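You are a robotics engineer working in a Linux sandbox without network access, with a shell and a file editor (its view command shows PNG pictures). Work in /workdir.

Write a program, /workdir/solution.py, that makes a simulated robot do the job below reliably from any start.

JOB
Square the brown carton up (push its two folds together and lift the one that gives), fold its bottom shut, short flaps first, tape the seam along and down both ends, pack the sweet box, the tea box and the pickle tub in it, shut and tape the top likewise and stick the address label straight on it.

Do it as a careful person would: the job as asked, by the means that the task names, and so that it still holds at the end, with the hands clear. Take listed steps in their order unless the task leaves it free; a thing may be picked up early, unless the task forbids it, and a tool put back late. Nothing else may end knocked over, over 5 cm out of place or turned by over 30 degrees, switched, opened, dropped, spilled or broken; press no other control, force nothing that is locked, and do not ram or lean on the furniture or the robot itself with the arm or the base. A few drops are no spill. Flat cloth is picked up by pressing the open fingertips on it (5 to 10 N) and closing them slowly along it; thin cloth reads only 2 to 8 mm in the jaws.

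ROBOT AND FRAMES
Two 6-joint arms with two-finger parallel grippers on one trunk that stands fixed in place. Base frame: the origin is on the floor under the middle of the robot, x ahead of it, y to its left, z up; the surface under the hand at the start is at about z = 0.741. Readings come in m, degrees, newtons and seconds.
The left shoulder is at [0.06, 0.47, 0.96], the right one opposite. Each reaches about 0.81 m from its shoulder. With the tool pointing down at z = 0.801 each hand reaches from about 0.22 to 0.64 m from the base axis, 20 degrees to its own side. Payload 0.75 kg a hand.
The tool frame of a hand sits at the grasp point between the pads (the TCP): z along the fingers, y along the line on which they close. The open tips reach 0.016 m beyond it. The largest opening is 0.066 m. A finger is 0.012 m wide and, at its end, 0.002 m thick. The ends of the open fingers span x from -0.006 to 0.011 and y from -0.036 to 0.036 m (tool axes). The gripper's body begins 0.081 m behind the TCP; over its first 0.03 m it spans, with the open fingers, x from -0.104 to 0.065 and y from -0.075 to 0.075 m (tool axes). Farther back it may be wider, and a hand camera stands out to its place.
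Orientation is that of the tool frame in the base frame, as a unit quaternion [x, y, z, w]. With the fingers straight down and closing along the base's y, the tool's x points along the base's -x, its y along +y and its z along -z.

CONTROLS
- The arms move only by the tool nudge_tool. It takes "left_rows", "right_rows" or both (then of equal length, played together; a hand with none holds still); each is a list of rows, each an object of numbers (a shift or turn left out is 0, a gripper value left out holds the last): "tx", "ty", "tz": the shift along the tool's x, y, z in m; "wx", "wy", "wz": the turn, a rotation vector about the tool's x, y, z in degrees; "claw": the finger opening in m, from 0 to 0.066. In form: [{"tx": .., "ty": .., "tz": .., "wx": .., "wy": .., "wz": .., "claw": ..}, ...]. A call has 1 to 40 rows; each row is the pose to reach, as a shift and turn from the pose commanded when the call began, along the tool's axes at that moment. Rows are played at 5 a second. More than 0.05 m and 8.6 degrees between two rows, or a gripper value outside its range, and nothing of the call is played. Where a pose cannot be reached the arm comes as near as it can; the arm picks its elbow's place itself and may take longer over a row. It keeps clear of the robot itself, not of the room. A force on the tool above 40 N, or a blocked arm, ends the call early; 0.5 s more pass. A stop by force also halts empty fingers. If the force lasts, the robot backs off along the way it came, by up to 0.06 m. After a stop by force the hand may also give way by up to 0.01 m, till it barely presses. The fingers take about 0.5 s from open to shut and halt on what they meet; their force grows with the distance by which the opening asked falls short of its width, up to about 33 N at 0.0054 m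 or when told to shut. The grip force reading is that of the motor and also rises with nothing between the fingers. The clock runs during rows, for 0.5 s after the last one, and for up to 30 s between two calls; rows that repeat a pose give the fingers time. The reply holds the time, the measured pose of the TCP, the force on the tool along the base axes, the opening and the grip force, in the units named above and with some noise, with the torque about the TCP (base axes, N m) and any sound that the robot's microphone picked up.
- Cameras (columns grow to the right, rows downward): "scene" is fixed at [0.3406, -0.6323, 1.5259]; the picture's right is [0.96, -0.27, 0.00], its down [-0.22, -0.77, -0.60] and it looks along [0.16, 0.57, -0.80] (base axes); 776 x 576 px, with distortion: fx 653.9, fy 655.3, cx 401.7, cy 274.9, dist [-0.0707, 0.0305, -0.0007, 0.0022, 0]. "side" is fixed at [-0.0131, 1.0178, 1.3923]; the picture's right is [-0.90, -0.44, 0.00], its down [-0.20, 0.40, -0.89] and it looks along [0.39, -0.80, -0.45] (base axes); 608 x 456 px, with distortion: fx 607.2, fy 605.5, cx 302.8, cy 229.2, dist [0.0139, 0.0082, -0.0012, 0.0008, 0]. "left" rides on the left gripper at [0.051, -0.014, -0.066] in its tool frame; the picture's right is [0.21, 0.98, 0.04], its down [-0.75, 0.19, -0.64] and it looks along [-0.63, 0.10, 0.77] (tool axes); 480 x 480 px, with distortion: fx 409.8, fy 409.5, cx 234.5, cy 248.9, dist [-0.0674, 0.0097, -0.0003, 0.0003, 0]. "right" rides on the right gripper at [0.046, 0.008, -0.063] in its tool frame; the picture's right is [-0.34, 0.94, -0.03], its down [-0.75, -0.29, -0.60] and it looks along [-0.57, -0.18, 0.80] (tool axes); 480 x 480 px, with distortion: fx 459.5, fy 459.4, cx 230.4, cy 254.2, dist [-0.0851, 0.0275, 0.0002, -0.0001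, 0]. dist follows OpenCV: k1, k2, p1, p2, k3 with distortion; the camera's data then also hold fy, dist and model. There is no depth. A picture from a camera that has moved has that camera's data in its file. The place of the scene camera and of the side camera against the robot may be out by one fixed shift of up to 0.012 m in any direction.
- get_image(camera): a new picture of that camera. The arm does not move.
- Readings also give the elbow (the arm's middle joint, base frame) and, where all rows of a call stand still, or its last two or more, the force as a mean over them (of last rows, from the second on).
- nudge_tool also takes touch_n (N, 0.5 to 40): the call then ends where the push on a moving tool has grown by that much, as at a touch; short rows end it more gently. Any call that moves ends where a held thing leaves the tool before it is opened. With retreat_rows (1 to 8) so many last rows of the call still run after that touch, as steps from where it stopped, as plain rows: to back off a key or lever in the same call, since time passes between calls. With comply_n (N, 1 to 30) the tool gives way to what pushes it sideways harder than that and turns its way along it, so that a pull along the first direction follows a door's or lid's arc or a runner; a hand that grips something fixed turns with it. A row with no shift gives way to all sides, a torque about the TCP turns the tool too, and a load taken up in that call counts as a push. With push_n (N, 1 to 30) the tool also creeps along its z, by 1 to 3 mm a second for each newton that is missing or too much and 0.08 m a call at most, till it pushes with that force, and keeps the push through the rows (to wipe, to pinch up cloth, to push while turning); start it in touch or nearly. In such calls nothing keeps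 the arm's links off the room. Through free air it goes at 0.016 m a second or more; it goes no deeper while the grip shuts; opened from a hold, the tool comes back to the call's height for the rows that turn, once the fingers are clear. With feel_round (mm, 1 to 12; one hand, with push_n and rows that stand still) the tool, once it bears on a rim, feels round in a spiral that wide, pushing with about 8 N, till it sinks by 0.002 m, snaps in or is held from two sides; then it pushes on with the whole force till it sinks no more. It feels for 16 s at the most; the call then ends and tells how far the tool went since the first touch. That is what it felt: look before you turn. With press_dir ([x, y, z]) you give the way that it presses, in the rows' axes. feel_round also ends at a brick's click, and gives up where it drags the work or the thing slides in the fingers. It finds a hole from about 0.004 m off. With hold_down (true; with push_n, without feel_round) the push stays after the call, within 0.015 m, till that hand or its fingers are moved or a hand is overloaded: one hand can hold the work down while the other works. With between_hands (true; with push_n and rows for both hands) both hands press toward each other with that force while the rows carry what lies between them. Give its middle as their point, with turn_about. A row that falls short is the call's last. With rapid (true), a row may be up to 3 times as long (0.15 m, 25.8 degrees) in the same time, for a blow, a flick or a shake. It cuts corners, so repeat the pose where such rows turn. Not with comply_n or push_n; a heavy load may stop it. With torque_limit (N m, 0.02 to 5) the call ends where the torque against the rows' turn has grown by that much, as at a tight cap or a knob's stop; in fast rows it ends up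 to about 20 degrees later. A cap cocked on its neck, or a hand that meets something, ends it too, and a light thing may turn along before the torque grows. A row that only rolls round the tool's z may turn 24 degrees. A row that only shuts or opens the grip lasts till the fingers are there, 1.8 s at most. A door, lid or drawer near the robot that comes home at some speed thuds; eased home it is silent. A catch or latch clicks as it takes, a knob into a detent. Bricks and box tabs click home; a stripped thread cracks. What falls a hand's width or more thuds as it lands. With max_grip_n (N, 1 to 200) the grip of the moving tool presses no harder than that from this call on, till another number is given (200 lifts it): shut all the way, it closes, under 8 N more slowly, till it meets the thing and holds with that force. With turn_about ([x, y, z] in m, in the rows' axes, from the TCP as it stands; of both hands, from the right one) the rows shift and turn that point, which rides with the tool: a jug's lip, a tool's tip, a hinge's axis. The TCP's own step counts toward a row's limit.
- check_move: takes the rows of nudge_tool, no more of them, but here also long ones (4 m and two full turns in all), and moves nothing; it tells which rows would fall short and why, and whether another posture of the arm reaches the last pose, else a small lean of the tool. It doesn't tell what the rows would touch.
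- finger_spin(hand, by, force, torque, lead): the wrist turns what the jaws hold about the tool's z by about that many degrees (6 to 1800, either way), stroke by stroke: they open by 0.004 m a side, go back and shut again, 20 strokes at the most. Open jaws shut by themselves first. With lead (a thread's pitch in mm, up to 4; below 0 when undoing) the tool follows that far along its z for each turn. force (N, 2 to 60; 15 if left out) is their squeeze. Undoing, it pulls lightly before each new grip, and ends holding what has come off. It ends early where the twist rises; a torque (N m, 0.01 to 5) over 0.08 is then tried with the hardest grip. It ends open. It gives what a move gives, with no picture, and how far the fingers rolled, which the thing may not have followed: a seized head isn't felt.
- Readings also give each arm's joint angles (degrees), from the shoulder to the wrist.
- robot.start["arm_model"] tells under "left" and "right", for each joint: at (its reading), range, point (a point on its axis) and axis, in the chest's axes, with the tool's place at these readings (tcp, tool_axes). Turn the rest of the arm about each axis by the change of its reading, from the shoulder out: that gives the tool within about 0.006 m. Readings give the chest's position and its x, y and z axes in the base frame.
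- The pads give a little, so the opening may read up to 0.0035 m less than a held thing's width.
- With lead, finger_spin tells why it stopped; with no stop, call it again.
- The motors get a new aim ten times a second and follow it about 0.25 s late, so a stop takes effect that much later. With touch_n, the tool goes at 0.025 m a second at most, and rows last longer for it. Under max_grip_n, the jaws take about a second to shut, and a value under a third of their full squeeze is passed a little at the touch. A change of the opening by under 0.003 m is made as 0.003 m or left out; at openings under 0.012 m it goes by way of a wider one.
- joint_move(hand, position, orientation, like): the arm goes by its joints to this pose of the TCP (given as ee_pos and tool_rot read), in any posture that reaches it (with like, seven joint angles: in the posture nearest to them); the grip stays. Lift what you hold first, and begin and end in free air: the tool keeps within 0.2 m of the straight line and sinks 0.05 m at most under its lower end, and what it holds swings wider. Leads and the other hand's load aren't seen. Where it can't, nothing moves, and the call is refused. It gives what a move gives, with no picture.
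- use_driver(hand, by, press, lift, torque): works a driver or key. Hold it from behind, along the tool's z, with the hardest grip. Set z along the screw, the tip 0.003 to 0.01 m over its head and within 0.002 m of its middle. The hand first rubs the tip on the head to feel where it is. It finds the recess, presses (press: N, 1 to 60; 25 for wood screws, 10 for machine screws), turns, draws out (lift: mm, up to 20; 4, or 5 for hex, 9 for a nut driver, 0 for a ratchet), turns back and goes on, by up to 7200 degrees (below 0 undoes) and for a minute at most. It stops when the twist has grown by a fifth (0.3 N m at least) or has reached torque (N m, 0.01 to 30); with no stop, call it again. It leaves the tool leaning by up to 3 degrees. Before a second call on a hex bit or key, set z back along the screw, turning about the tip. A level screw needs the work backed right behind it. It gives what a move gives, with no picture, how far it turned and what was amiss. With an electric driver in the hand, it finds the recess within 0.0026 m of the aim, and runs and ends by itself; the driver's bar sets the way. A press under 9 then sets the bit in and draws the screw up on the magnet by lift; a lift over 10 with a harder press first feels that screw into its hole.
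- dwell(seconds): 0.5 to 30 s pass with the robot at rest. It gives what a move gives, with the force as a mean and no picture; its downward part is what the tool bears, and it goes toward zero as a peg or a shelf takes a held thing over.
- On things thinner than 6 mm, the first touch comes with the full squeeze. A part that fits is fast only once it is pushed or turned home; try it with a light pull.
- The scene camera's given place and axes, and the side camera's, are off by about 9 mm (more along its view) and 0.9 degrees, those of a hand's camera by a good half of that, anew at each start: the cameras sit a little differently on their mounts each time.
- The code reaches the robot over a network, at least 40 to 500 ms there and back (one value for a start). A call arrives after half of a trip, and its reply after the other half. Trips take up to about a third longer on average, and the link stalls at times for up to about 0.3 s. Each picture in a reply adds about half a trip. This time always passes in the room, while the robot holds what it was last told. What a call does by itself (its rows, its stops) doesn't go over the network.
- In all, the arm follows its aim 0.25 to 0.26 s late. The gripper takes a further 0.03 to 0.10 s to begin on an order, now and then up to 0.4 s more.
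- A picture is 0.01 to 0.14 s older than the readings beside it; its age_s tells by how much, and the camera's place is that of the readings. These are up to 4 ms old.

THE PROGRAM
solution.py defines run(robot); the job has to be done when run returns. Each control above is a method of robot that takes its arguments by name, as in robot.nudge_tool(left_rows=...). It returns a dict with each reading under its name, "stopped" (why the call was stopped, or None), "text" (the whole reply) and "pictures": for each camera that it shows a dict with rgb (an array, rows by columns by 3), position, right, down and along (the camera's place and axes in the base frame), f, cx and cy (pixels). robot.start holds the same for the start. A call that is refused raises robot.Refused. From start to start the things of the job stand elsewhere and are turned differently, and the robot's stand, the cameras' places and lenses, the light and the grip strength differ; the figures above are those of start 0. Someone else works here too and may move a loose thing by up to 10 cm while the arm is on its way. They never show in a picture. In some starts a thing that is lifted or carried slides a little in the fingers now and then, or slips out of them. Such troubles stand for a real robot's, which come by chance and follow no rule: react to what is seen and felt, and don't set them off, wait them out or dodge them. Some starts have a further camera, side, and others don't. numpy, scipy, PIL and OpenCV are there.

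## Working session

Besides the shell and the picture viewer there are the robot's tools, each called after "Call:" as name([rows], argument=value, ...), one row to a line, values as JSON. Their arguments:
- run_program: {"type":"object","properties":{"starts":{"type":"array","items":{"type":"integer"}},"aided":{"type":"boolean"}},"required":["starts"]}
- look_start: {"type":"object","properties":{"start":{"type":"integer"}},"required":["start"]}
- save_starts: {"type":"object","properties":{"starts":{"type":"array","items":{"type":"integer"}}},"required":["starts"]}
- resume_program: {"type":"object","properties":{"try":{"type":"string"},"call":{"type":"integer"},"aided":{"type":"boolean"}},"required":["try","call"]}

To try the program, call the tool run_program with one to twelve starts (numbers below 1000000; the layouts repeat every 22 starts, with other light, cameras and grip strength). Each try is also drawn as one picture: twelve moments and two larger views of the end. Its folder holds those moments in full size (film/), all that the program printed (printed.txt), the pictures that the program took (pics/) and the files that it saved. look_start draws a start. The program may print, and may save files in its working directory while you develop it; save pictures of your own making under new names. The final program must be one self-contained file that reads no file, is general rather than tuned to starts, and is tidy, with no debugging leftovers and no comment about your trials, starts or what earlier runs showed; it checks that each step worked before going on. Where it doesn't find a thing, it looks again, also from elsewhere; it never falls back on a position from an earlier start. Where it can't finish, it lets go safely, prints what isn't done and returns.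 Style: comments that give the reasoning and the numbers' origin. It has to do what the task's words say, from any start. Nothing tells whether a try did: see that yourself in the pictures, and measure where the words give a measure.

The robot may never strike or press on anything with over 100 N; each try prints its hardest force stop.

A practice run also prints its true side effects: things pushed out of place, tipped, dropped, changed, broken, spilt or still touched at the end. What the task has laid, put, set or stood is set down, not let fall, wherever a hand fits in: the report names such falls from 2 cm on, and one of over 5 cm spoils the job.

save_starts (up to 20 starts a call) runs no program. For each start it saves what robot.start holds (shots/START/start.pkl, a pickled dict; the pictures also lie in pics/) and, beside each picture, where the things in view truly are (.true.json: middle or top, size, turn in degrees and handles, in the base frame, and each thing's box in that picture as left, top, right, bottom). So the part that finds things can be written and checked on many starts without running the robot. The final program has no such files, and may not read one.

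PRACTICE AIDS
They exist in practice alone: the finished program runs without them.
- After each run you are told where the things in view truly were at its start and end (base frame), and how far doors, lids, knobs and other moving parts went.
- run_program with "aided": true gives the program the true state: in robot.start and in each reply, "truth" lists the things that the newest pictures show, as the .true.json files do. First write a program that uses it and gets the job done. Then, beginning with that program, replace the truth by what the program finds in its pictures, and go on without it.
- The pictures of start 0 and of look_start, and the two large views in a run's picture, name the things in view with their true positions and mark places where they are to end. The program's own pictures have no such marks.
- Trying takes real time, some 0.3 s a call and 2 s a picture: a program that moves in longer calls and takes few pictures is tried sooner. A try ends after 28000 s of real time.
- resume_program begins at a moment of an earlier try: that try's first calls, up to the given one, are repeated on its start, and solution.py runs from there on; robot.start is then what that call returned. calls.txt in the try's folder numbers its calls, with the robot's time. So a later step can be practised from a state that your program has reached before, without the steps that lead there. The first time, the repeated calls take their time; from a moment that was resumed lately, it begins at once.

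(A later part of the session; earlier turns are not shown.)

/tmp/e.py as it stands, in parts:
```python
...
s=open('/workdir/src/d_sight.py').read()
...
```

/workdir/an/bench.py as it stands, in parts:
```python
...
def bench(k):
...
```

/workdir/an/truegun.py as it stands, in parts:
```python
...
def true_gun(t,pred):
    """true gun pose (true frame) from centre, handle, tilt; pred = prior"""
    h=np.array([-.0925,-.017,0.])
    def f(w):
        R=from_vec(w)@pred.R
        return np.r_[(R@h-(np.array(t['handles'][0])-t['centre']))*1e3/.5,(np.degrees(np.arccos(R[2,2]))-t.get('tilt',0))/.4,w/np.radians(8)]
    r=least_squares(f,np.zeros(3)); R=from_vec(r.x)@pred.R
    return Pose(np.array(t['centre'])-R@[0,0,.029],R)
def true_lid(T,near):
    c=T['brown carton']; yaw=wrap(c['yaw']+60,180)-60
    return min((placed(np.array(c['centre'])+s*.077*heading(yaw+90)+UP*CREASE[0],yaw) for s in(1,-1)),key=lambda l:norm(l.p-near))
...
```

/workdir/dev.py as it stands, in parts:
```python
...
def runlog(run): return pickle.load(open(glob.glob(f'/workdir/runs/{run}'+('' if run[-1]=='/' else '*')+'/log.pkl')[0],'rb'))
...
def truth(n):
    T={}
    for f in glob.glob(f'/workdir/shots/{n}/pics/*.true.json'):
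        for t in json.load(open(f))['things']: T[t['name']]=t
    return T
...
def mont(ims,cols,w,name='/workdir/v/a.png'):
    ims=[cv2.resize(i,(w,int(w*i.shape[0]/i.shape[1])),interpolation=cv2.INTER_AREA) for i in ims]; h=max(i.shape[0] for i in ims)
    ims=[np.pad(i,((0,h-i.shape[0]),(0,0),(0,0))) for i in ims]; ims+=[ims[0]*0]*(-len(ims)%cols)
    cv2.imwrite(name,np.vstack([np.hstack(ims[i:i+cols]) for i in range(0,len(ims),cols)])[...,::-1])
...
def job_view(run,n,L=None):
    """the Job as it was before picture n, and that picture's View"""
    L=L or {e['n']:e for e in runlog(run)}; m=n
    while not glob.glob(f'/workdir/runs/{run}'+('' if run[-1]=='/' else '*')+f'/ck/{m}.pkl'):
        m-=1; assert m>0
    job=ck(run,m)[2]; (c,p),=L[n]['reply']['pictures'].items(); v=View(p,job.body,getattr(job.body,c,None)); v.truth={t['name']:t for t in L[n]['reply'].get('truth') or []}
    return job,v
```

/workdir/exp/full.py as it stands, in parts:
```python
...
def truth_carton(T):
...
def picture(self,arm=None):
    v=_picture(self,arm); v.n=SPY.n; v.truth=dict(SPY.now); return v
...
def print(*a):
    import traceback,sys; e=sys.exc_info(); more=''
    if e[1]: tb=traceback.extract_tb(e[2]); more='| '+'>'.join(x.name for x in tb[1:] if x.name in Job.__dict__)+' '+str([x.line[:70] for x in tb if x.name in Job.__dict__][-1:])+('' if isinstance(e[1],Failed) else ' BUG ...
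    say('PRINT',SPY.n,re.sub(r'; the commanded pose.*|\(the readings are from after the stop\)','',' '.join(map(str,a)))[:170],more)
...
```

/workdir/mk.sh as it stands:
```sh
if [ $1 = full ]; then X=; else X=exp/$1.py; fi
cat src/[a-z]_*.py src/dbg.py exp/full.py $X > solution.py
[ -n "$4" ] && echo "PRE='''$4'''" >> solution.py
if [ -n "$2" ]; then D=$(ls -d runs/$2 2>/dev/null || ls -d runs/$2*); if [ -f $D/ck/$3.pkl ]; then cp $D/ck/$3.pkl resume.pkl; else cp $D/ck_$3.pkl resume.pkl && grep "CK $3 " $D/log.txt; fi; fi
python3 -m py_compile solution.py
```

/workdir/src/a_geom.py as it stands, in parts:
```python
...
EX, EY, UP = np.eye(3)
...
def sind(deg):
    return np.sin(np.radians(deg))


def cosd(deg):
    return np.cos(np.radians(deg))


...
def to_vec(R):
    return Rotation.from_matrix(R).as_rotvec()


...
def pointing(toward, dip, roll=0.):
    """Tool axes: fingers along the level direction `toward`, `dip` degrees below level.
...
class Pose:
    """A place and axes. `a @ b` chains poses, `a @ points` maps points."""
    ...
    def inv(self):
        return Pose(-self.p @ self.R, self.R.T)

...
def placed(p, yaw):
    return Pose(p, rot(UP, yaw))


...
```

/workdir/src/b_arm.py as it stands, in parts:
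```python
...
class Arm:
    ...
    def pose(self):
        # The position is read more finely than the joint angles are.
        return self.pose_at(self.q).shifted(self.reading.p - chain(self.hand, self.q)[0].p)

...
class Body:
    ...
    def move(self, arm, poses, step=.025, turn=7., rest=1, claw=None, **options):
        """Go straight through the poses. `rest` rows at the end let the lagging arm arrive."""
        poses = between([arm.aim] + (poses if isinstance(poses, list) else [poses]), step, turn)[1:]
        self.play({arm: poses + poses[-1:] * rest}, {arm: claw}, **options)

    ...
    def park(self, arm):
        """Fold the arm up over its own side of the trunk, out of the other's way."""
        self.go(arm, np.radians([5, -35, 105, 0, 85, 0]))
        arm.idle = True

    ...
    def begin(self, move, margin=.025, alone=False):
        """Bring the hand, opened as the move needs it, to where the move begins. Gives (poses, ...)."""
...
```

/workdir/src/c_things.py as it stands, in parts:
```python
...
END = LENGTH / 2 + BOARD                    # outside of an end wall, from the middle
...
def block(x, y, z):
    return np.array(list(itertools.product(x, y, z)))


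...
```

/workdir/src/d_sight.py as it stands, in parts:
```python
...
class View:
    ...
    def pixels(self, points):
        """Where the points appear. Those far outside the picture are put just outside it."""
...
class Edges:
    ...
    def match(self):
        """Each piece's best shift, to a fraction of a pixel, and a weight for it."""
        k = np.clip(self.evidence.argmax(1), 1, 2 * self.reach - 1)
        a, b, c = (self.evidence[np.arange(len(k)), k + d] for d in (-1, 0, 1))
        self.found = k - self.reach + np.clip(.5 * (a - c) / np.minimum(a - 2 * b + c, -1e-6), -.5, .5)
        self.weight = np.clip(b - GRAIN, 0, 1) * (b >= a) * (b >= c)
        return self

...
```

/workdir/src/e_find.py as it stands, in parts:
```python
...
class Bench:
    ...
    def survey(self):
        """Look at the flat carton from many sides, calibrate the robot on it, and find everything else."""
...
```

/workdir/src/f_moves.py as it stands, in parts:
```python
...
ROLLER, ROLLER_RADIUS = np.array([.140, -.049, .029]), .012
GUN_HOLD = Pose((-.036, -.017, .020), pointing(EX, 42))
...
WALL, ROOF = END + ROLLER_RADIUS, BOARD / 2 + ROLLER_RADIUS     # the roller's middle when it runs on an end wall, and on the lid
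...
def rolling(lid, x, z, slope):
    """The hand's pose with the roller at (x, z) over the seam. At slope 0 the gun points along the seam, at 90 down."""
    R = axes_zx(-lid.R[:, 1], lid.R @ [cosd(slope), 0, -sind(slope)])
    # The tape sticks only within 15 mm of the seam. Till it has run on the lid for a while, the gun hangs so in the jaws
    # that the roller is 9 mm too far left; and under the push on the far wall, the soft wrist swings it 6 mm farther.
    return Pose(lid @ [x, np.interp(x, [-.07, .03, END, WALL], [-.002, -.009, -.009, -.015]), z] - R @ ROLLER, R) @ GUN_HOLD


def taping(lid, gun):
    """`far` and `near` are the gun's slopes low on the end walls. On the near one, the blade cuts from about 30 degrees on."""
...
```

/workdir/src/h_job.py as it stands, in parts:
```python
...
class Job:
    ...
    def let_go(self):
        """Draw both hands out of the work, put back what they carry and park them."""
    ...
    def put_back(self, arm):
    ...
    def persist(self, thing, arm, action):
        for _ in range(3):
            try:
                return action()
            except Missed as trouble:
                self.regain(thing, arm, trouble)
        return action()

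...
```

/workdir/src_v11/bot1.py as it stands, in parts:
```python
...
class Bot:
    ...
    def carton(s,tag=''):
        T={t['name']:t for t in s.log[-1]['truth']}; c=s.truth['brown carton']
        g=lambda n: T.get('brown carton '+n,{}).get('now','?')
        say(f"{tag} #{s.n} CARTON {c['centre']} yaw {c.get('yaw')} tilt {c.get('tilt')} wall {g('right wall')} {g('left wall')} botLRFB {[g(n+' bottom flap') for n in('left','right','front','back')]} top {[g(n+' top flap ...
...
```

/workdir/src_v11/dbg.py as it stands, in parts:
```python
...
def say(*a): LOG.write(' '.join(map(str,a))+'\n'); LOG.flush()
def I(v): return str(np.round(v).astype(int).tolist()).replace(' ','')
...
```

```bash
cd /workdir && cat > an/st2.py <<'EOF'
"""per strip: true y / (true - read) at the stations"""
from an.truegun import *
for d in sorted(glob.glob('/workdir/runs/'+sys.argv[1])):
    run=d.split('/')[-1]+'/'; L={e['n']:e for e in runlog(run)}
    marks=[int(l.split('#')[1].split()[0]) for l in open(d+'/log.txt') if re.match(r'== CK s(7|8|15|16) ',l)]+[max(L)]
    for a,b in zip(marks[::2],marks[1::2]):
        S={}
        for n in range(a+1,min(b,a+60)):
            if 'right_rows' not in L[n]['kw']: continue
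            job=ck(run,n)[2]; R=job.right; T={t['name']:t for t in L[n]['reply'].get('truth') or []}
            if not R.holding or 'red tape gun' not in T or 'brown carton' not in T: continue
            lid=true_lid(T,job.G@job.bench.carton.lid.p); pred=job.G@R.pose@GUN_HOLD.inv(); tg=true_gun(T['red tape gun'],pred); g=lid.inv()@tg; x,y,z=g@ROLLER*1e3
            if abs(y)>50 or z>45: continue
            k=(0 if x>127 and z<-30 else 1 if x>100 and z<-30 else 2 if x>100 and z<12 else 3 if x>90 else 4 if x>0 else 5 if x>-112 and z>5 else 6 if z>-6 else 7 if z>-28 and x>-130 else 8 if x>-130 else 9)
            rd=(job.bench.carton.lid.inv()@R.pose@GUN_HOLD.inv()@ROLLER)[1]*1e3
            if k in(0,4): S[k]=(y,rd)
            S.setdefault(k,(y,rd))
        print(run[1:3],run[9:-1],'true',' '.join(f'{S[k][0]:3.0f}' if k in S else '  ?' for k in (0,1,2,3,4,5,8)),'| read',' '.join(f'{S[k][1]:3.0f}' if k in S else '  ?' for k in (0,1,2,3,4,5,8)),'| diff',' '.join(f'{S[k][0]-S[k][1]:3.0f}' if k in S else '  ?' for k in (0,1,2,3,4,5,8)), round(L[n]['reply']['right_grip_force']) if 0 else '', max(round(L[m]['reply'].get('right_grip_force',0)) for m in range(a+1,min(b,a+60))))
EOF
./py an/st2.py '07[23]_*'
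```

```text
72 14 true  -9   8   8   4   0  -3  -3 | read  -8   1   1   1   1  -2   0 | diff  -1   7   7   3  -1  -2  -3  33
72 14 true   5  12  13   8   8   1   0 | read  -7   4   5   3   5   1  -1 | diff  12   8   7   5   3  -0   1  34
72 15 true   0  13  13  15  17   2   1 | read  -7   0   1   0   6  -2  -2 | diff   7  12  12  14  10   4   2  24
72 15 true  12  20  20   ?   ?   ?   ? | read  -6   2   1   ?   ?   ?   ? | diff  18  18  19   ?   ?   ?   ?  25
72 17 true   7  16  12  12  17   9   7 | read  -8   1   2   0   5   1   1 | diff  14  15  10  12  11   8   6  34
72 17 true   3  19  16  13  11   2   ? | read  -7   2   4  -0   5  -2   ? | diff   9  17  11  13   6   4   ?  34
72 18 true   8   ?  14   9   7   8   6 | read   0   ?   1  -0   2  -2   0 | diff   7   ?  13  10   5  11   6  29
72 18 true   8   6  10   9   7  -3   3 | read  -6   2   3   1   2  -3  -1 | diff  14   4   7   8   4  -1   3  28
72 19 true   8   ?   6   8  -1  -2  -4 | read  -0   ?  -0   1   1  -2  -1 | diff   8   ?   6   6  -2   1  -2  27
72 19 true   4  12   8  12   3  -6  -1 | read  -8   3   4   2   3  -3  -3 | diff  11   9   4  10  -1  -3   2  28
72 20 true   4  13   5   8  15   3  -1 | read  -7   1  -0  -1   7  -1  -1 | diff  11  12   5   9   8   4   0  34
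72 21 true  -2  13  15   8   7   8   7 | read  -8   1   3   0   3   1   2 | diff   6  13  12   8   4   7   5  34
72 21 true   4   3  13  13   6   0   3 | read  -8  -7   4   2   3   1   1 | diff  12  10   9  11   3  -1   2  33
72 24 true   2  12  11  14   9   ?   ? | read  -7   2   2   1   1   ?   ? | diff   9  11   8  13   9   ?   ?  33
72 24 true  -1  13  12  11  11  -4  -2 | read  -7   3   3   1   3  -1  -2 | diff   6  10   8  10   8  -2   0  34
73 25 true  -9  -2   3   1  -3  -1  -1 | read -16  -7  -7  -8  -4  -3  -1 | diff   7   5   9   9   0   2  -0  26
73 25 true  -9  -3   5   1  -4  -4  -3 | read -15  -6  -5  -8  -4  -3  -4 | diff   6   3  10   8   1  -1   1  26
73 26 true  -7   1  -2  -1  -1  -0  -0 | read -16  -8  -9 -10  -6  -4  -1 | diff   9   9   7   9   5   3   1  34
73 26 true  -1  -1  -4  -3  -5  -6   3 | read -16  -8  -8  -8  -6  -3  -1 | diff  15   8   4   5   1  -3   4  34
73 27 true -18 -10  -1  -8  -5  -1   0 | read -17  -6  -4  -7  -4  -1   0 | diff  -1  -4   2  -1  -1  -1   0  34
73 27 true -13  -9  -1  -1  -4  -8 -12 | read -15  -7  -6  -7  -6  -2  -7 | diff   2  -2   5   6   2  -6  -5  34
73 33 true  10  13  16  18  17  20  23 | read -16  -8  -8  -8  -7  -4  -2 | diff  26  22  23  26  24  24  25  23
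73 35 true -11  -2  -3  -7  -1   1   1 | read -17  -9  -8  -9  -4  -5  -2 | diff   7   7   6   2   3   6   3  26
73 35 true  -9   2   4   1  -1  -4   7 | read -16  -5  -1  -6  -1  -4  -1 | diff   8   8   5   8  -0  -0   8  27
73 37 true  -6  -2   6  -2   4   1   0 | read -17  -9  -8  -9  -3  -2  -0 | diff  10   7  14   7   7   3   0  34
73 37 true  -7  -6  -1  -0   1  -4   0 | read -18 -16  -7  -7  -2  -1  -2 | diff  11  10   6   6   3  -3   2  34
73 42 true -13 -11  -7  -7  -5  -3  -3 | read -16  -9  -8 -10  -6  -3  -1 | diff   3  -2   2   3   0   0  -2  34
73 42 true  -9  -7  -9  -7  -5  -7  -8 | read -15  -7  -6  -7  -4  -2  -5 | diff   6  -0  -3   1  -1  -5  -3  34
```

```bash
cd /workdir && cat src/d_sight.py; cat dev.py | cut -c1-200
```

```text
# ======================================================================== seeing

def told_pose(picture):
    return Pose(picture['position'], axes_zx(picture['along'], np.array(picture['right'])))


class View:
    """A picture, with the camera that took it. The camera's true pose follows the calibration as that improves."""

    def __init__(self, picture, body, arm=None):
        self.rgb, self.body, self.arm = picture['rgb'], body, arm
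        self.told, self.q = told_pose(picture), arm and arm.q
        self.focal = np.array([picture['f'], picture.get('fy', picture['f'])])
        self.centre, self.dist = np.array([picture['cx'], picture['cy']]), picture.get('dist', np.zeros(5))
        self.size = np.array(self.rgb.shape[1::-1])
        # Logarithms: brightness, red against green, green against blue. Shade changes only the first.
        r, g, b = cv2.split(np.log(cv2.GaussianBlur(self.rgb.astype(np.float32), (0, 0), .6) + 6))
        self.tones = np.dstack([(r + g + b) / 3, r - g, g - b])
        # Of its own arm, a hand's camera sees the fingers and what they carry.
        self.robot = Solids(TRUNK + [b for a in body.arms for b in a.boxes()[len(BODY) * (a is arm):]])
        self.place()

    def place(self):
        errors = self.arm.errors[12:] if self.arm else self.body.scene_errors
        self.pose = self.told @ Pose(errors[:3], from_vec(errors[3:]))
        if self.arm:
            self.pose = self.arm.pose_at(self.q) @ chain(self.arm.hand, self.q)[0].inv() @ self.pose

    def pixels(self, points):
        """Where the points appear. Those far outside the picture are put just outside it."""
        local = (points - self.pose.p) @ self.pose.R
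        x, y = (np.clip(local[..., k] / np.maximum(local[..., 2], 1e-4), -1, 1) for k in (0, 1))
        k1, k2, p1, p2, _ = self.dist
        r = x * x + y * y
        scale = 1 + r * (k1 + r * k2) + 2 * (p1 * y + p2 * x)
        return np.stack([x * scale + p2 * r, y * scale + p1 * r], -1) * self.focal + self.centre

    def ground(self, pixels, height):
        """The points at that height which appear at the pixels."""
        flat = cv2.undistortPoints(((pixels - self.centre) / self.focal).reshape(-1, 1, 2), np.eye(3), np.array(self.dist))
        rays = np.column_stack([flat[:, 0], np.ones(len(flat))]) @ self.pose.R.T
        return self.pose.p + rays * ((height - self.pose.p[2]) / np.minimum(rays[:, 2:], -.05))

    def tones_at(self, pixels):
        flat = pixels.reshape(len(pixels), -1, 2).astype(np.float32)
        tones = cv2.remap(self.tones, flat, None, cv2.INTER_LINEAR, borderMode=cv2.BORDER_CONSTANT, borderValue=(np.nan,) * 3)
        return tones.reshape(*pixels.shape[:-1], 3)

    def sees(self, points, boxes=(), margin=.003):
        """Whether each point lies in the picture, hidden neither by the robot nor by the boxes."""
        at = self.pixels(points)
        seen = ((at > 4) & (at < self.size - 5)).all(1) & ~self.robot.hide(self.pose.p, points, margin)
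        return seen & ~Solids(boxes).hide(self.pose.p, points, -.0003) if len(boxes) else seen


def warm(tones):
    """Card, tape and wood, as against the robot, the floor and paper."""
    return (tones[..., 1] + tones[..., 2] > .18) & (tones[..., 1] > -.15) & (tones[..., 2] > .02)


def pale(tones):
    return (np.abs(tones[..., 1:]).max(-1) < .22) & (tones[..., 0] > 4.4)


@lru_cache(maxsize=None)
def rim(half_x, half_y):
    """A rectangle's edges in pieces of about 2 cm, each as its start, its end and a point 1 mm inside."""
    corners = np.array([(1, 1, 0), (-1, 1, 0), (-1, -1, 0), (1, -1, 0)]) * [half_x, half_y, 0]
    pieces = []
    for a, b in zip(corners, np.roll(corners, -1, 0)):
        n = max(1, round(norm(b - a) / .022))
        pieces += [a + np.outer(k + np.array([.1, .9, .5]), b - a) / n + np.outer([0, 0, .001], np.cross(UP, unit(b - a)))
                   for k in range(n)]
    return np.array(pieces)


class Edges:
    """The pieces of edge that a view should show of some plates, and how much each shift of a
    piece across itself, by up to `reach` pixels, looks like the end of an even face."""

    def __init__(self, view, plates, reach, looks=warm, only=None):
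        self.view, self.reach = view, reach
        local, index = [np.zeros((0, 3, 3))], []
        for k in range(len(plates)) if only is None else only:
            facing = unit(view.pose.p - plates[k].pose.p) @ plates[k].pose.R[:, 2]
            if abs(facing) > .12:
                local.append(rim(*plates[k].half[:2].round(4)) + UP * np.sign(facing) * plates[k].half[2])
                index += [k] * len(local[-1])
        self.local, self.index = np.concatenate(local), np.array(index, int)
        if index:
            start, end, inside = self.points(plates).transpose(1, 0, 2)
            # Where the face runs on into the next plate, as over an unbent crease, there is no edge to see.
            seen = view.sees(inside, plates) & (np.abs(Solids(plates).distance(2.5 * (start + end) - 4 * inside)) > .0005)
            self.local, self.index = self.local[seen], self.index[seen]
        start, end, inside = view.pixels(self.points(plates)).transpose(1, 0, 2)
        self.middle, normal = (start + end) / 2, (end - start)[:, ::-1] * [1, -1]
        normal *= np.sign(((self.middle - inside) * normal).sum(1, keepdims=True))
        self.normal = normal / (np.linalg.norm(normal, axis=1, keepdims=True) + 1e-9)
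        self.evidence = np.zeros((0, 2 * reach + 1), np.float32)
        if len(start):
            along = start[:, None] + np.linspace(0, 1, 7)[:, None] * (end - start)[:, None]
            profile = view.tones_at(along[:, :, None] + np.arange(-reach - 7, reach + 2)[:, None] * self.normal[:, None, None]).mean(1)
            at = {k: profile[:, 7 + k:8 + k + 2 * reach] for k in range(-7, 2)}
            step, uneven = (np.linalg.norm(d * [1, 3, 2], axis=2)
                            for d in (at[1] - at[-1], (at[-2] + at[-3]) / 2 - (at[-5] + at[-6] + at[-7]) / 3))
            # Asking for an even inside passes over the wood's grain and the far side of the board's cut edge.
            self.evidence = np.nan_to_num(np.log1p(step / .03) * np.exp(-(uneven / (.06 + .2 * step)) ** 2)
                                          * looks(at[-3])).astype(np.float32)

    def points(self, plates):
        R, p = np.array([b.pose.R for b in plates]), np.array([b.pose.p for b in plates])
        return self.local @ R[self.index].transpose(0, 2, 1) + p[self.index, None]

    def shifts(self, plates):
        return ((self.view.pixels(self.points(plates)[:, :2]).mean(1) - self.middle) * self.normal).sum(1)

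    def match(self):
        """Each piece's best shift, to a fraction of a pixel, and a weight for it."""
        k = np.clip(self.evidence.argmax(1), 1, 2 * self.reach - 1)
        a, b, c = (self.evidence[np.arange(len(k)), k + d] for d in (-1, 0, 1))
        self.found = k - self.reach + np.clip(.5 * (a - c) / np.minimum(a - 2 * b + c, -1e-6), -.5, .5)
        self.weight = np.clip(b - GRAIN, 0, 1) * (b >= a) * (b >= c)
        return self

    def misses(self, plates):
        return (self.shifts(plates) - self.found) * self.weight

    def hits(self, plates):
        return (self.weight > .25) & (np.abs(self.shifts(plates) - self.found) < 1.3)

    def share(self, plates):
        return self.hits(plates).sum() / (len(self.found) + 8)


GRAIN = .6          # the evidence that a picture's grain gives by itself


def search(views, shape, x, spans, count, looks=warm, only=None):
    """The best of a grid of `count` values for each of shape's numbers, within `spans` of x, and its score."""
    x, spans = np.array(x, float), np.array(spans, float)
    steps = np.diag(spans)[spans > 0]
    grid = np.array(list(itertools.product(np.linspace(-1, 1, count), repeat=len(steps))), np.float32)
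    scores = -1e-3 * (grid ** 2).sum(1)
    for view in views:
        edges = Edges(view, shape(x), 1, looks, only)
        if len(edges.index):
            slopes = np.array([edges.shifts(shape(x + .1 * step)) * 10 for step in steps], np.float32)
            edges = Edges(view, shape(x), int(min(np.abs(slopes).sum(0).max(), 110)) + 1, looks, only)
            slack = int(np.median(np.linalg.norm(slopes, axis=0)) / (count - 1) + 1.5)
            evidence = np.maximum(cv2.dilate(edges.evidence, np.ones((1, 2 * slack + 1))), GRAIN) - GRAIN
            shifts = np.clip((grid @ slopes + edges.reach + .5).astype(int), 0, 2 * edges.reach)
            scores += np.minimum(evidence, 1.5)[np.arange(len(evidence)), shifts].sum(1)
    return x + grid[scores.argmax()] @ steps, float(scores.max())


def scan(views, shape, seeds, spans, looks=warm):
    """The best place among those within `spans` of any seed."""
    def best(places, spans, keep):
        return sorted((search(views, shape, x, spans, 9, looks) for x in places), key=lambda found: -found[1])[:keep]

    return best([x for x, _ in best(seeds, spans, 8)], .35 * np.array(spans), 1)[0][0]


def around(x, spans, counts):
    """A grid of seeds about x, so spaced that their spans overlap a little."""
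    return x + 1.8 * np.array(spans) * list(itertools.product(*(np.arange(n) - (n - 1) / 2 for n in counts)))


def polish(views, shape, x, spans, looks=warm, only=None, reaches=(7, 4, 2)):
    """Fit shape's numbers to the nearest edges. Gives them, the share of the pieces that were found, and the pieces."""
    x, spans = np.array(x, float), np.array(spans, float)
    steps = np.diag(spans)[spans > 0]
    for reach in reaches:
        plates = shape(x)
        edges = [Edges(view, plates, reach, looks, only).match() for view in views]

        def misses(change):
            moved = shape(x + change @ steps)
            return np.concatenate([e.misses(moved) for e in edges] + [change * 2])

        x = x + least_squares(misses, np.zeros(len(steps)), loss='cauchy', f_scale=reach / 3, max_nfev=8).x @ steps
    plates = shape(x)
    found = np.concatenate([e.hits(plates) for e in edges])
    return x, float(found.sum() / (len(found) + 8)), edges


BEARINGS = np.array([heading(a)[:2] for a in range(0, 360, 12)])


def fit_outline(sightings, corners, faint, x, doubt, blinds):
    """Fit x so that corners(x) fill the convex outline of the pixels in each (view, pixels).

    The thing may be larger where its first `faint` corners lie, and where the picture's border, the robot or
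    one of the boxes `blinds` may cut the outline. Gives x, and for each outline its usual miss (m) and its uncut share.
    """
    x, doubt, measures = np.array(x, float), np.array(doubt), []
    first = corners(x)
    for view, pixels in sightings:
        reach = pixels @ BEARINGS.T
        beyond = view.ground(pixels[reach.argmax(0)] + 3 * BEARINGS, first[:, 2].mean())
        measures.append((view, reach.max(0) + .5, view.sees(beyond, blinds), norm(first.mean(0) - view.pose.p) / view.focal[0]))

    def misses(change):
        points, parts = corners(x + change * doubt), []
        for view, reach, whole, _ in measures:
            over = view.pixels(points) @ BEARINGS.T - reach
            parts.append(np.minimum(over.max(0), 0) + whole * (.9 * np.maximum(over[faint:].max(0), 0) + .1 * np.maximum(over.max(0), 0)))
        return np.concatenate(parts + [3 * change])

    change = np.zeros(len(x))
    for scale in (10, 1.5):
        change = least_squares(misses, change, bounds=(-3, 3), loss='cauchy' if scale < 2 else 'soft_l1', f_scale=scale, max_nfev=25).x
    whole = np.array([m[2] for m in measures])
    metres = np.abs(misses(change)[:-len(x)]).reshape(whole.shape) * [m[3:] for m in measures]
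    return x + change * doubt, (np.minimum(metres, .006).sum(1) + .004) / ((metres > 0).sum(1) + 1), whole.mean(1)


CARD_TONE = np.array([0, .19, .27])         # the carton's colour against white paper


class Sight:
    """Takes pictures, and picks out colours in them."""

    def __init__(self, body):
        self.body = body
        self.casts = {}         # each camera's colour cast
        self.wood = 0.          # the yellowest that the table gets
        self.mounts = {arm: arm.reading.inv() @ told_pose(body.reply['pictures'][arm.hand]) for arm in body.arms}

    def picture(self, arm=None):
        name = arm.hand if arm else 'scene'
        if arm:
            # A picture is older than its readings, so the arm has to have stood still for a moment.
            self.body.wait(.5)
        return View(self.body.robot.get_image(camera=name)['pictures'][name], self.body, arm)

    def overview(self):
        """A list with a picture by the scene camera, if that could be calibrated."""
        return [self.picture()] if None in self.casts else []

    def look(self, arm, target, distance, swerve=0., dip=60., roll=None):
        """A picture of `target` by the hand's camera, as nearly as the arm can from the given side.

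        swerve: how far the view's heading departs from that of the arm; roll: 180 has the camera under the hand.
        """
        body, side, options = self.body, SIDE[arm.hand], []
        rolls = [(abs(d) * 5e-5, roll + d) for d in (0, -20, 20)] if roll is not None else [(0, r) for r in range(45, 360, 45)]
        for turn, lower, (cost, r) in itertools.product((0, -15, 15, -30, 30), (0, 8, 16, 24, 32, -8), rolls):
            along = heading(azimuth(target - shoulder(arm.hand)) + side * (swerve + turn))
            along = along * cosd(dip - lower) - UP * sind(dip - lower)
            # The fingers fill the picture's lower corners, so the target is put above its middle.
            R = axes_zx(along, np.cross(along, UP)) @ rot(UP, side * r) @ rot(EX, -6)
            options.append((cost + abs(turn) * 1e-4 + abs(lower) * 1.5e-4, [Pose(target - along * distance, R) @ self.mounts[arm].inv()]))
        body.begin(Move(arm.hand, OPEN, options, load=arm.load, least=.015))
        arm.idle = True
        return self.picture(arm)

    def learn_colours(self, views, card, wood):
        """From points that lie on the carton and on the bare table."""
        def tones(view, points):
            return view.tones_at(view.pixels(points))[view.sees(points)]

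        for arm in {view.arm for view in views}:
            seen = np.concatenate([tones(view, card) for view in views if view.arm is arm])
            self.casts[arm] = (np.median([*seen, CARD_TONE], axis=0) - CARD_TONE) * [0, 1, 1]
        self.wood = np.percentile(np.concatenate([tones(view, wood) - self.casts[view.arm] for view in views])[:, 2], 96)

    def coloured(self, view, colour, bar):
        """A mask of the pixels that have this colour. Glare pales things and they tint what is near, so there are two bars, 0 and 1."""
        light, red, yellow = cv2.split(cv2.GaussianBlur(view.tones, (0, 0), .7) - np.float32(self.casts.get(view.arm, 0)))
        lit = light > 3.2
        if colour == 'green':
            return lit & (.15 * yellow - red > (.12, .28)[bar]) & (yellow > .06)
        if colour == 'pink':
            return lit & (red - yellow > (.3, .12)[bar]) & (red > .1) & (red < .78)
        if colour == 'red':
            return lit & (red - .25 * yellow > (.55, .42)[bar])
        # The exposure follows the scene, so brightness is judged against that of wood and card.
        table = warm(view.tones)
        light = light - (np.percentile(light[table], 70) if table.mean() > .02 else 4.9)
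        if colour == 'white':
            return (np.maximum(np.abs(red) / .13, np.abs(yellow) / .16) < (1, 1.4)[bar]) & (light > (-.1, .15)[bar])
        # Yellow; where the lamp glares on it, it is nearly white.
        return lit & (red > -.03) & (red < .17 + .2 * yellow) & (np.maximum(yellow - self.wood, 0) / .14 + np.maximum(light, 0) / .33 > (1, 1.8)[bar])

    def share(self, view, colour, points):
        """Of those points that the view shows, the share that has this colour."""
        x, y = view.pixels(points[view.sees(points)]).astype(int).T
        return ((self.coloured(view, colour, 0) | self.coloured(view, colour, 1))[y, x].sum() + 1) / (len(x) + 1)

    def patches(self, view, colour, bar, height):
        """For each patch of that colour: its outline in pixels, and the middle and area that it has if it lies at that height."""
        mask = cv2.morphologyEx(self.coloured(view, colour, bar).astype(np.uint8), cv2.MORPH_CLOSE, np.ones((3, 3)))
        mask = cv2.morphologyEx(mask, cv2.MORPH_OPEN, np.ones((3, 3)))
        for contour in filter(lambda c: cv2.contourArea(c) > 60, cv2.findContours(mask, cv2.RETR_EXTERNAL, cv2.CHAIN_APPROX_NONE)[0]):
            # The dark fingers can take on any colour.
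            contour = contour[~view.robot.hide(view.pose.p, view.ground(contour[:, 0].astype(float), height), -.001)]
            if len(contour) > 20:
                pixels = cv2.convexHull(contour)[:, 0].astype(float)
                shape = cv2.moments(view.ground(pixels, height)[:, :2].astype(np.float32) * 1e3)
                if shape['m00'] > 0:
                    yield pixels, np.array([shape['m10'], shape['m01']]) / shape['m00'] / 1e3, shape['m00'] / 1e6
"""from dev import * : loads the sources into this namespace (offline analysis)"""
import sys,glob,os
_src=''.join(open(f).read() for f in sorted(glob.glob('/workdir/src/[a-z]_*.py'))+['/workdir/src/dbg.py'])
_cwd=os.getcwd(); os.makedirs('/tmp/mock',exist_ok=True); os.chdir('/tmp/mock'); exec(compile(_src,'src','exec')); os.chdir(_cwd)
def ck(run,n):
    g=glob.glob(f'/workdir/runs/{run}'+('' if run[-1]=='/' else '*')+f'/ck/{n}.pkl'); assert n>0
    return unp(g[0]) if g else ck(run,n-1)
def runlog(run): return pickle.load(open(glob.glob(f'/workdir/runs/{run}'+('' if run[-1]=='/' else '*')+'/log.pkl')[0],'rb'))
say=print
import json
def truth(n):
    T={}
    for f in glob.glob(f'/workdir/shots/{n}/pics/*.true.json'):
        for t in json.load(open(f))['things']: T[t['name']]=t
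    return T
def shot(n): return pickle.load(open(f'/workdir/shots/{n}/start.pkl','rb'))
LAY=pickle.load(open('/workdir/an/lay.pkl','rb'))
class Rb:
    def __init__(s,start): s.start=start
def views_of(run,upto=10**9):
    """body and the Views of a run"""
    L=runlog(run); b=Body(Rb(L[0]['reply'])); V=[]
    for e in L[1:upto]:
        if e['kind']=='get_image':
            (c,p),=e['reply']['pictures'].items(); v=View(p,b,getattr(b,c,None)); v.n=e['n']; v.truth={t['name']:t for t in e['reply'].get('truth') or []}; V.append(v)
        else: b.note(e['reply'])
    return b,V
def shot_view(n):
    s=shot(n); b=Body(Rb(s)); return b,View(s['pictures']['scene'],b)
def mont(ims,cols,w,name='/workdir/v/a.png'):
    ims=[cv2.resize(i,(w,int(w*i.shape[0]/i.shape[1])),interpolation=cv2.INTER_AREA) for i in ims]; h=max(i.shape[0] for i in ims)
    ims=[np.pad(i,((0,h-i.shape[0]),(0,0),(0,0))) for i in ims]; ims+=[ims[0]*0]*(-len(ims)%cols)
    cv2.imwrite(name,np.vstack([np.hstack(ims[i:i+cols]) for i in range(0,len(ims),cols)])[...,::-1])
np.set_printoptions(precision=2,suppress=True,linewidth=200)
def job_view(run,n,L=None):
    """the Job as it was before picture n, and that picture's View"""
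    L=L or {e['n']:e for e in runlog(run)}; m=n
    while not glob.glob(f'/workdir/runs/{run}'+('' if run[-1]=='/' else '*')+f'/ck/{m}.pkl'):
        m-=1; assert m>0
    job=ck(run,m)[2]; (c,p),=L[n]['reply']['pictures'].items(); v=View(p,job.body,getattr(job.body,c,None)); v.truth={t['name']:t for t in L[n]['reply'].get('truth') or []}
    return job,v
```

```bash
cd /workdir && cat > an/gunpic.py <<'EOF'
"""./py an/gunpic.py RUN/:n ... : right picture with true (green) and assumed (blue) handle"""
from an.truegun import *
ims=[]
for a in sys.argv[1:]:
    run,n=a.split(':'); n=int(n); job,v=job_view(run,n); im=np.clip((v.rgb/255.)**.7*255,0,255).astype(np.uint8).copy()
    pred=job.right.pose@GUN_HOLD.inv(); tg=job.G.inv()@true_gun(v.truth['red tape gun'],job.G@pred)
    d=pred.inv()@tg; print(a,'true in assumed: at hold',I((d@GUN_HOLD.p-GUN_HOLD.p)*1e3),np.degrees(to_vec(d.R)).round(1),'roller',I((d@ROLLER-ROLLER)*1e3),'cam',I(pred.inv()@v.pose.p*1e3),job.right.width)
    for g,c in((tg,(0,255,0)),(pred,(80,120,255))):
        for y in(-.027,-.007):
            for z in(.046,):
                cv2.polylines(im,[v.pixels(g@block(np.linspace(-.09,-.02,20),(y,),(z,))).astype(np.int32)],False,c,1)
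        cv2.polylines(im,[v.pixels(g@block((-.02,),np.linspace(-.027,-.007,9),(.046,))).astype(np.int32)],False,c,1)
        for r,z in((.037,.056),(.054,.053),(.054,.005)):
            cv2.polylines(im,[v.pixels(g@np.array([[.037+r*cosd(t),.0095+r*sind(t),z] for t in range(120,270,3)])).astype(np.int32)],False,c,1)
    ims.append(im)
mont(ims,min(4,len(ims)),480 if len(ims)<4 else 360)
EOF
./py an/gunpic.py 074_start33/:292
```

```text
Traceback (most recent call last):
  File "/workdir/an/gunpic.py", line 5, in <module>
    run,n=a.split(':'); n=int(n); job,v=job_view(run,n); im=np.clip((v.rgb/255.)**.7*255,0,255).astype(np.uint8).copy()
                                        ~~~~~~~~^^^^^^^
  File "/workdir/dev.py", line 39, in job_view
    m-=1; assert m>0
                 ^^^
AssertionError
```

View /workdir/v/a.png

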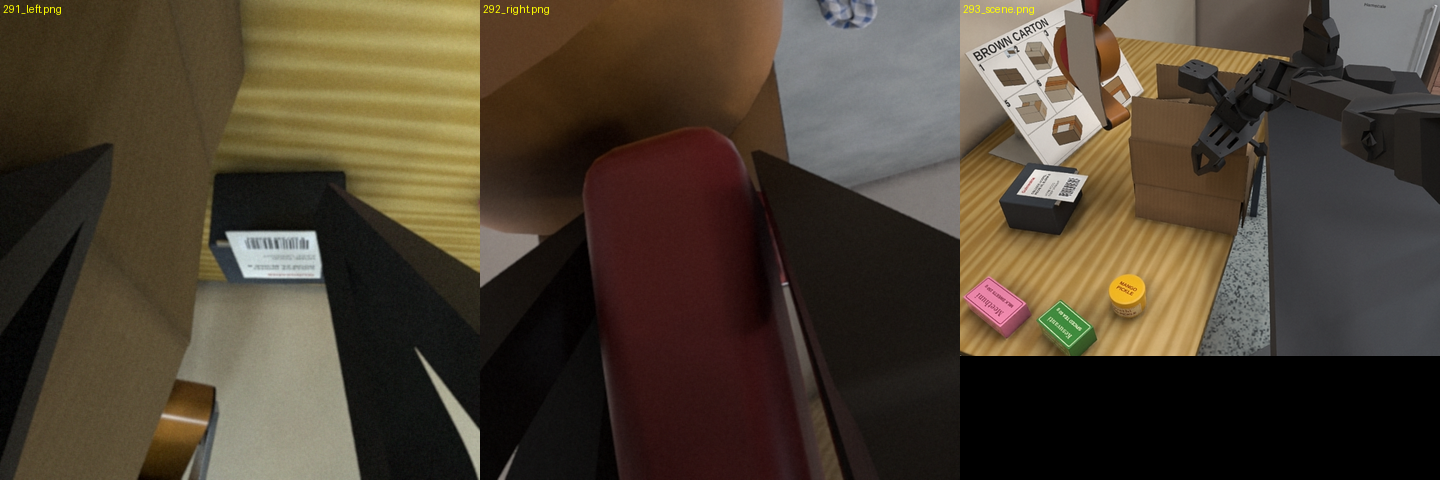

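```bash
cd /workdir && cat > exp/gunhold.py <<'EOF'

def main(job):
    global GUN_HOLD
    body,bench,right=job.body,job.bench,job.right
    bench.survey(); t=truth_carton(SPY.T); job.G=t.pose@bench.carton.pose.inv()
    job.persist(bench.gun,right,job.ready_gun); body.park(job.left)
    lid=placed((.40,-.08,bench.height+.2),-27); H=GUN_HOLD
    for dx,dz,dip in ((0,0,42),(0,.007,42),(-.004,.002,48),(.003,-.003,38)):
        try:
            GUN_HOLD=Pose(H.p+[dx,0,dz],pointing(EX,dip)); bench.gun.home=None
            job.persist(bench.gun,right,job.take_gun); GUN_HOLD=H
            bench.sight.picture(right)
            body.begin(taping(lid,bench.gun),.02,alone=True)
            say('pic',bench.sight.picture(right).n)
            body.move(right,[rolling(lid,WALL,.02,90),rolling(lid,-.078,ROOF,60),rolling(lid,-END,ROOF,38)],step=.015)
            bench.sight.picture(right)
            job.put_back(right)
        except Failed as e:
            say('PRINT',e); GUN_HOLD=H; job.let_go()
EOF
rm -f resume.pkl; sh mk.sh gunhold
```

```text
(no output)
```

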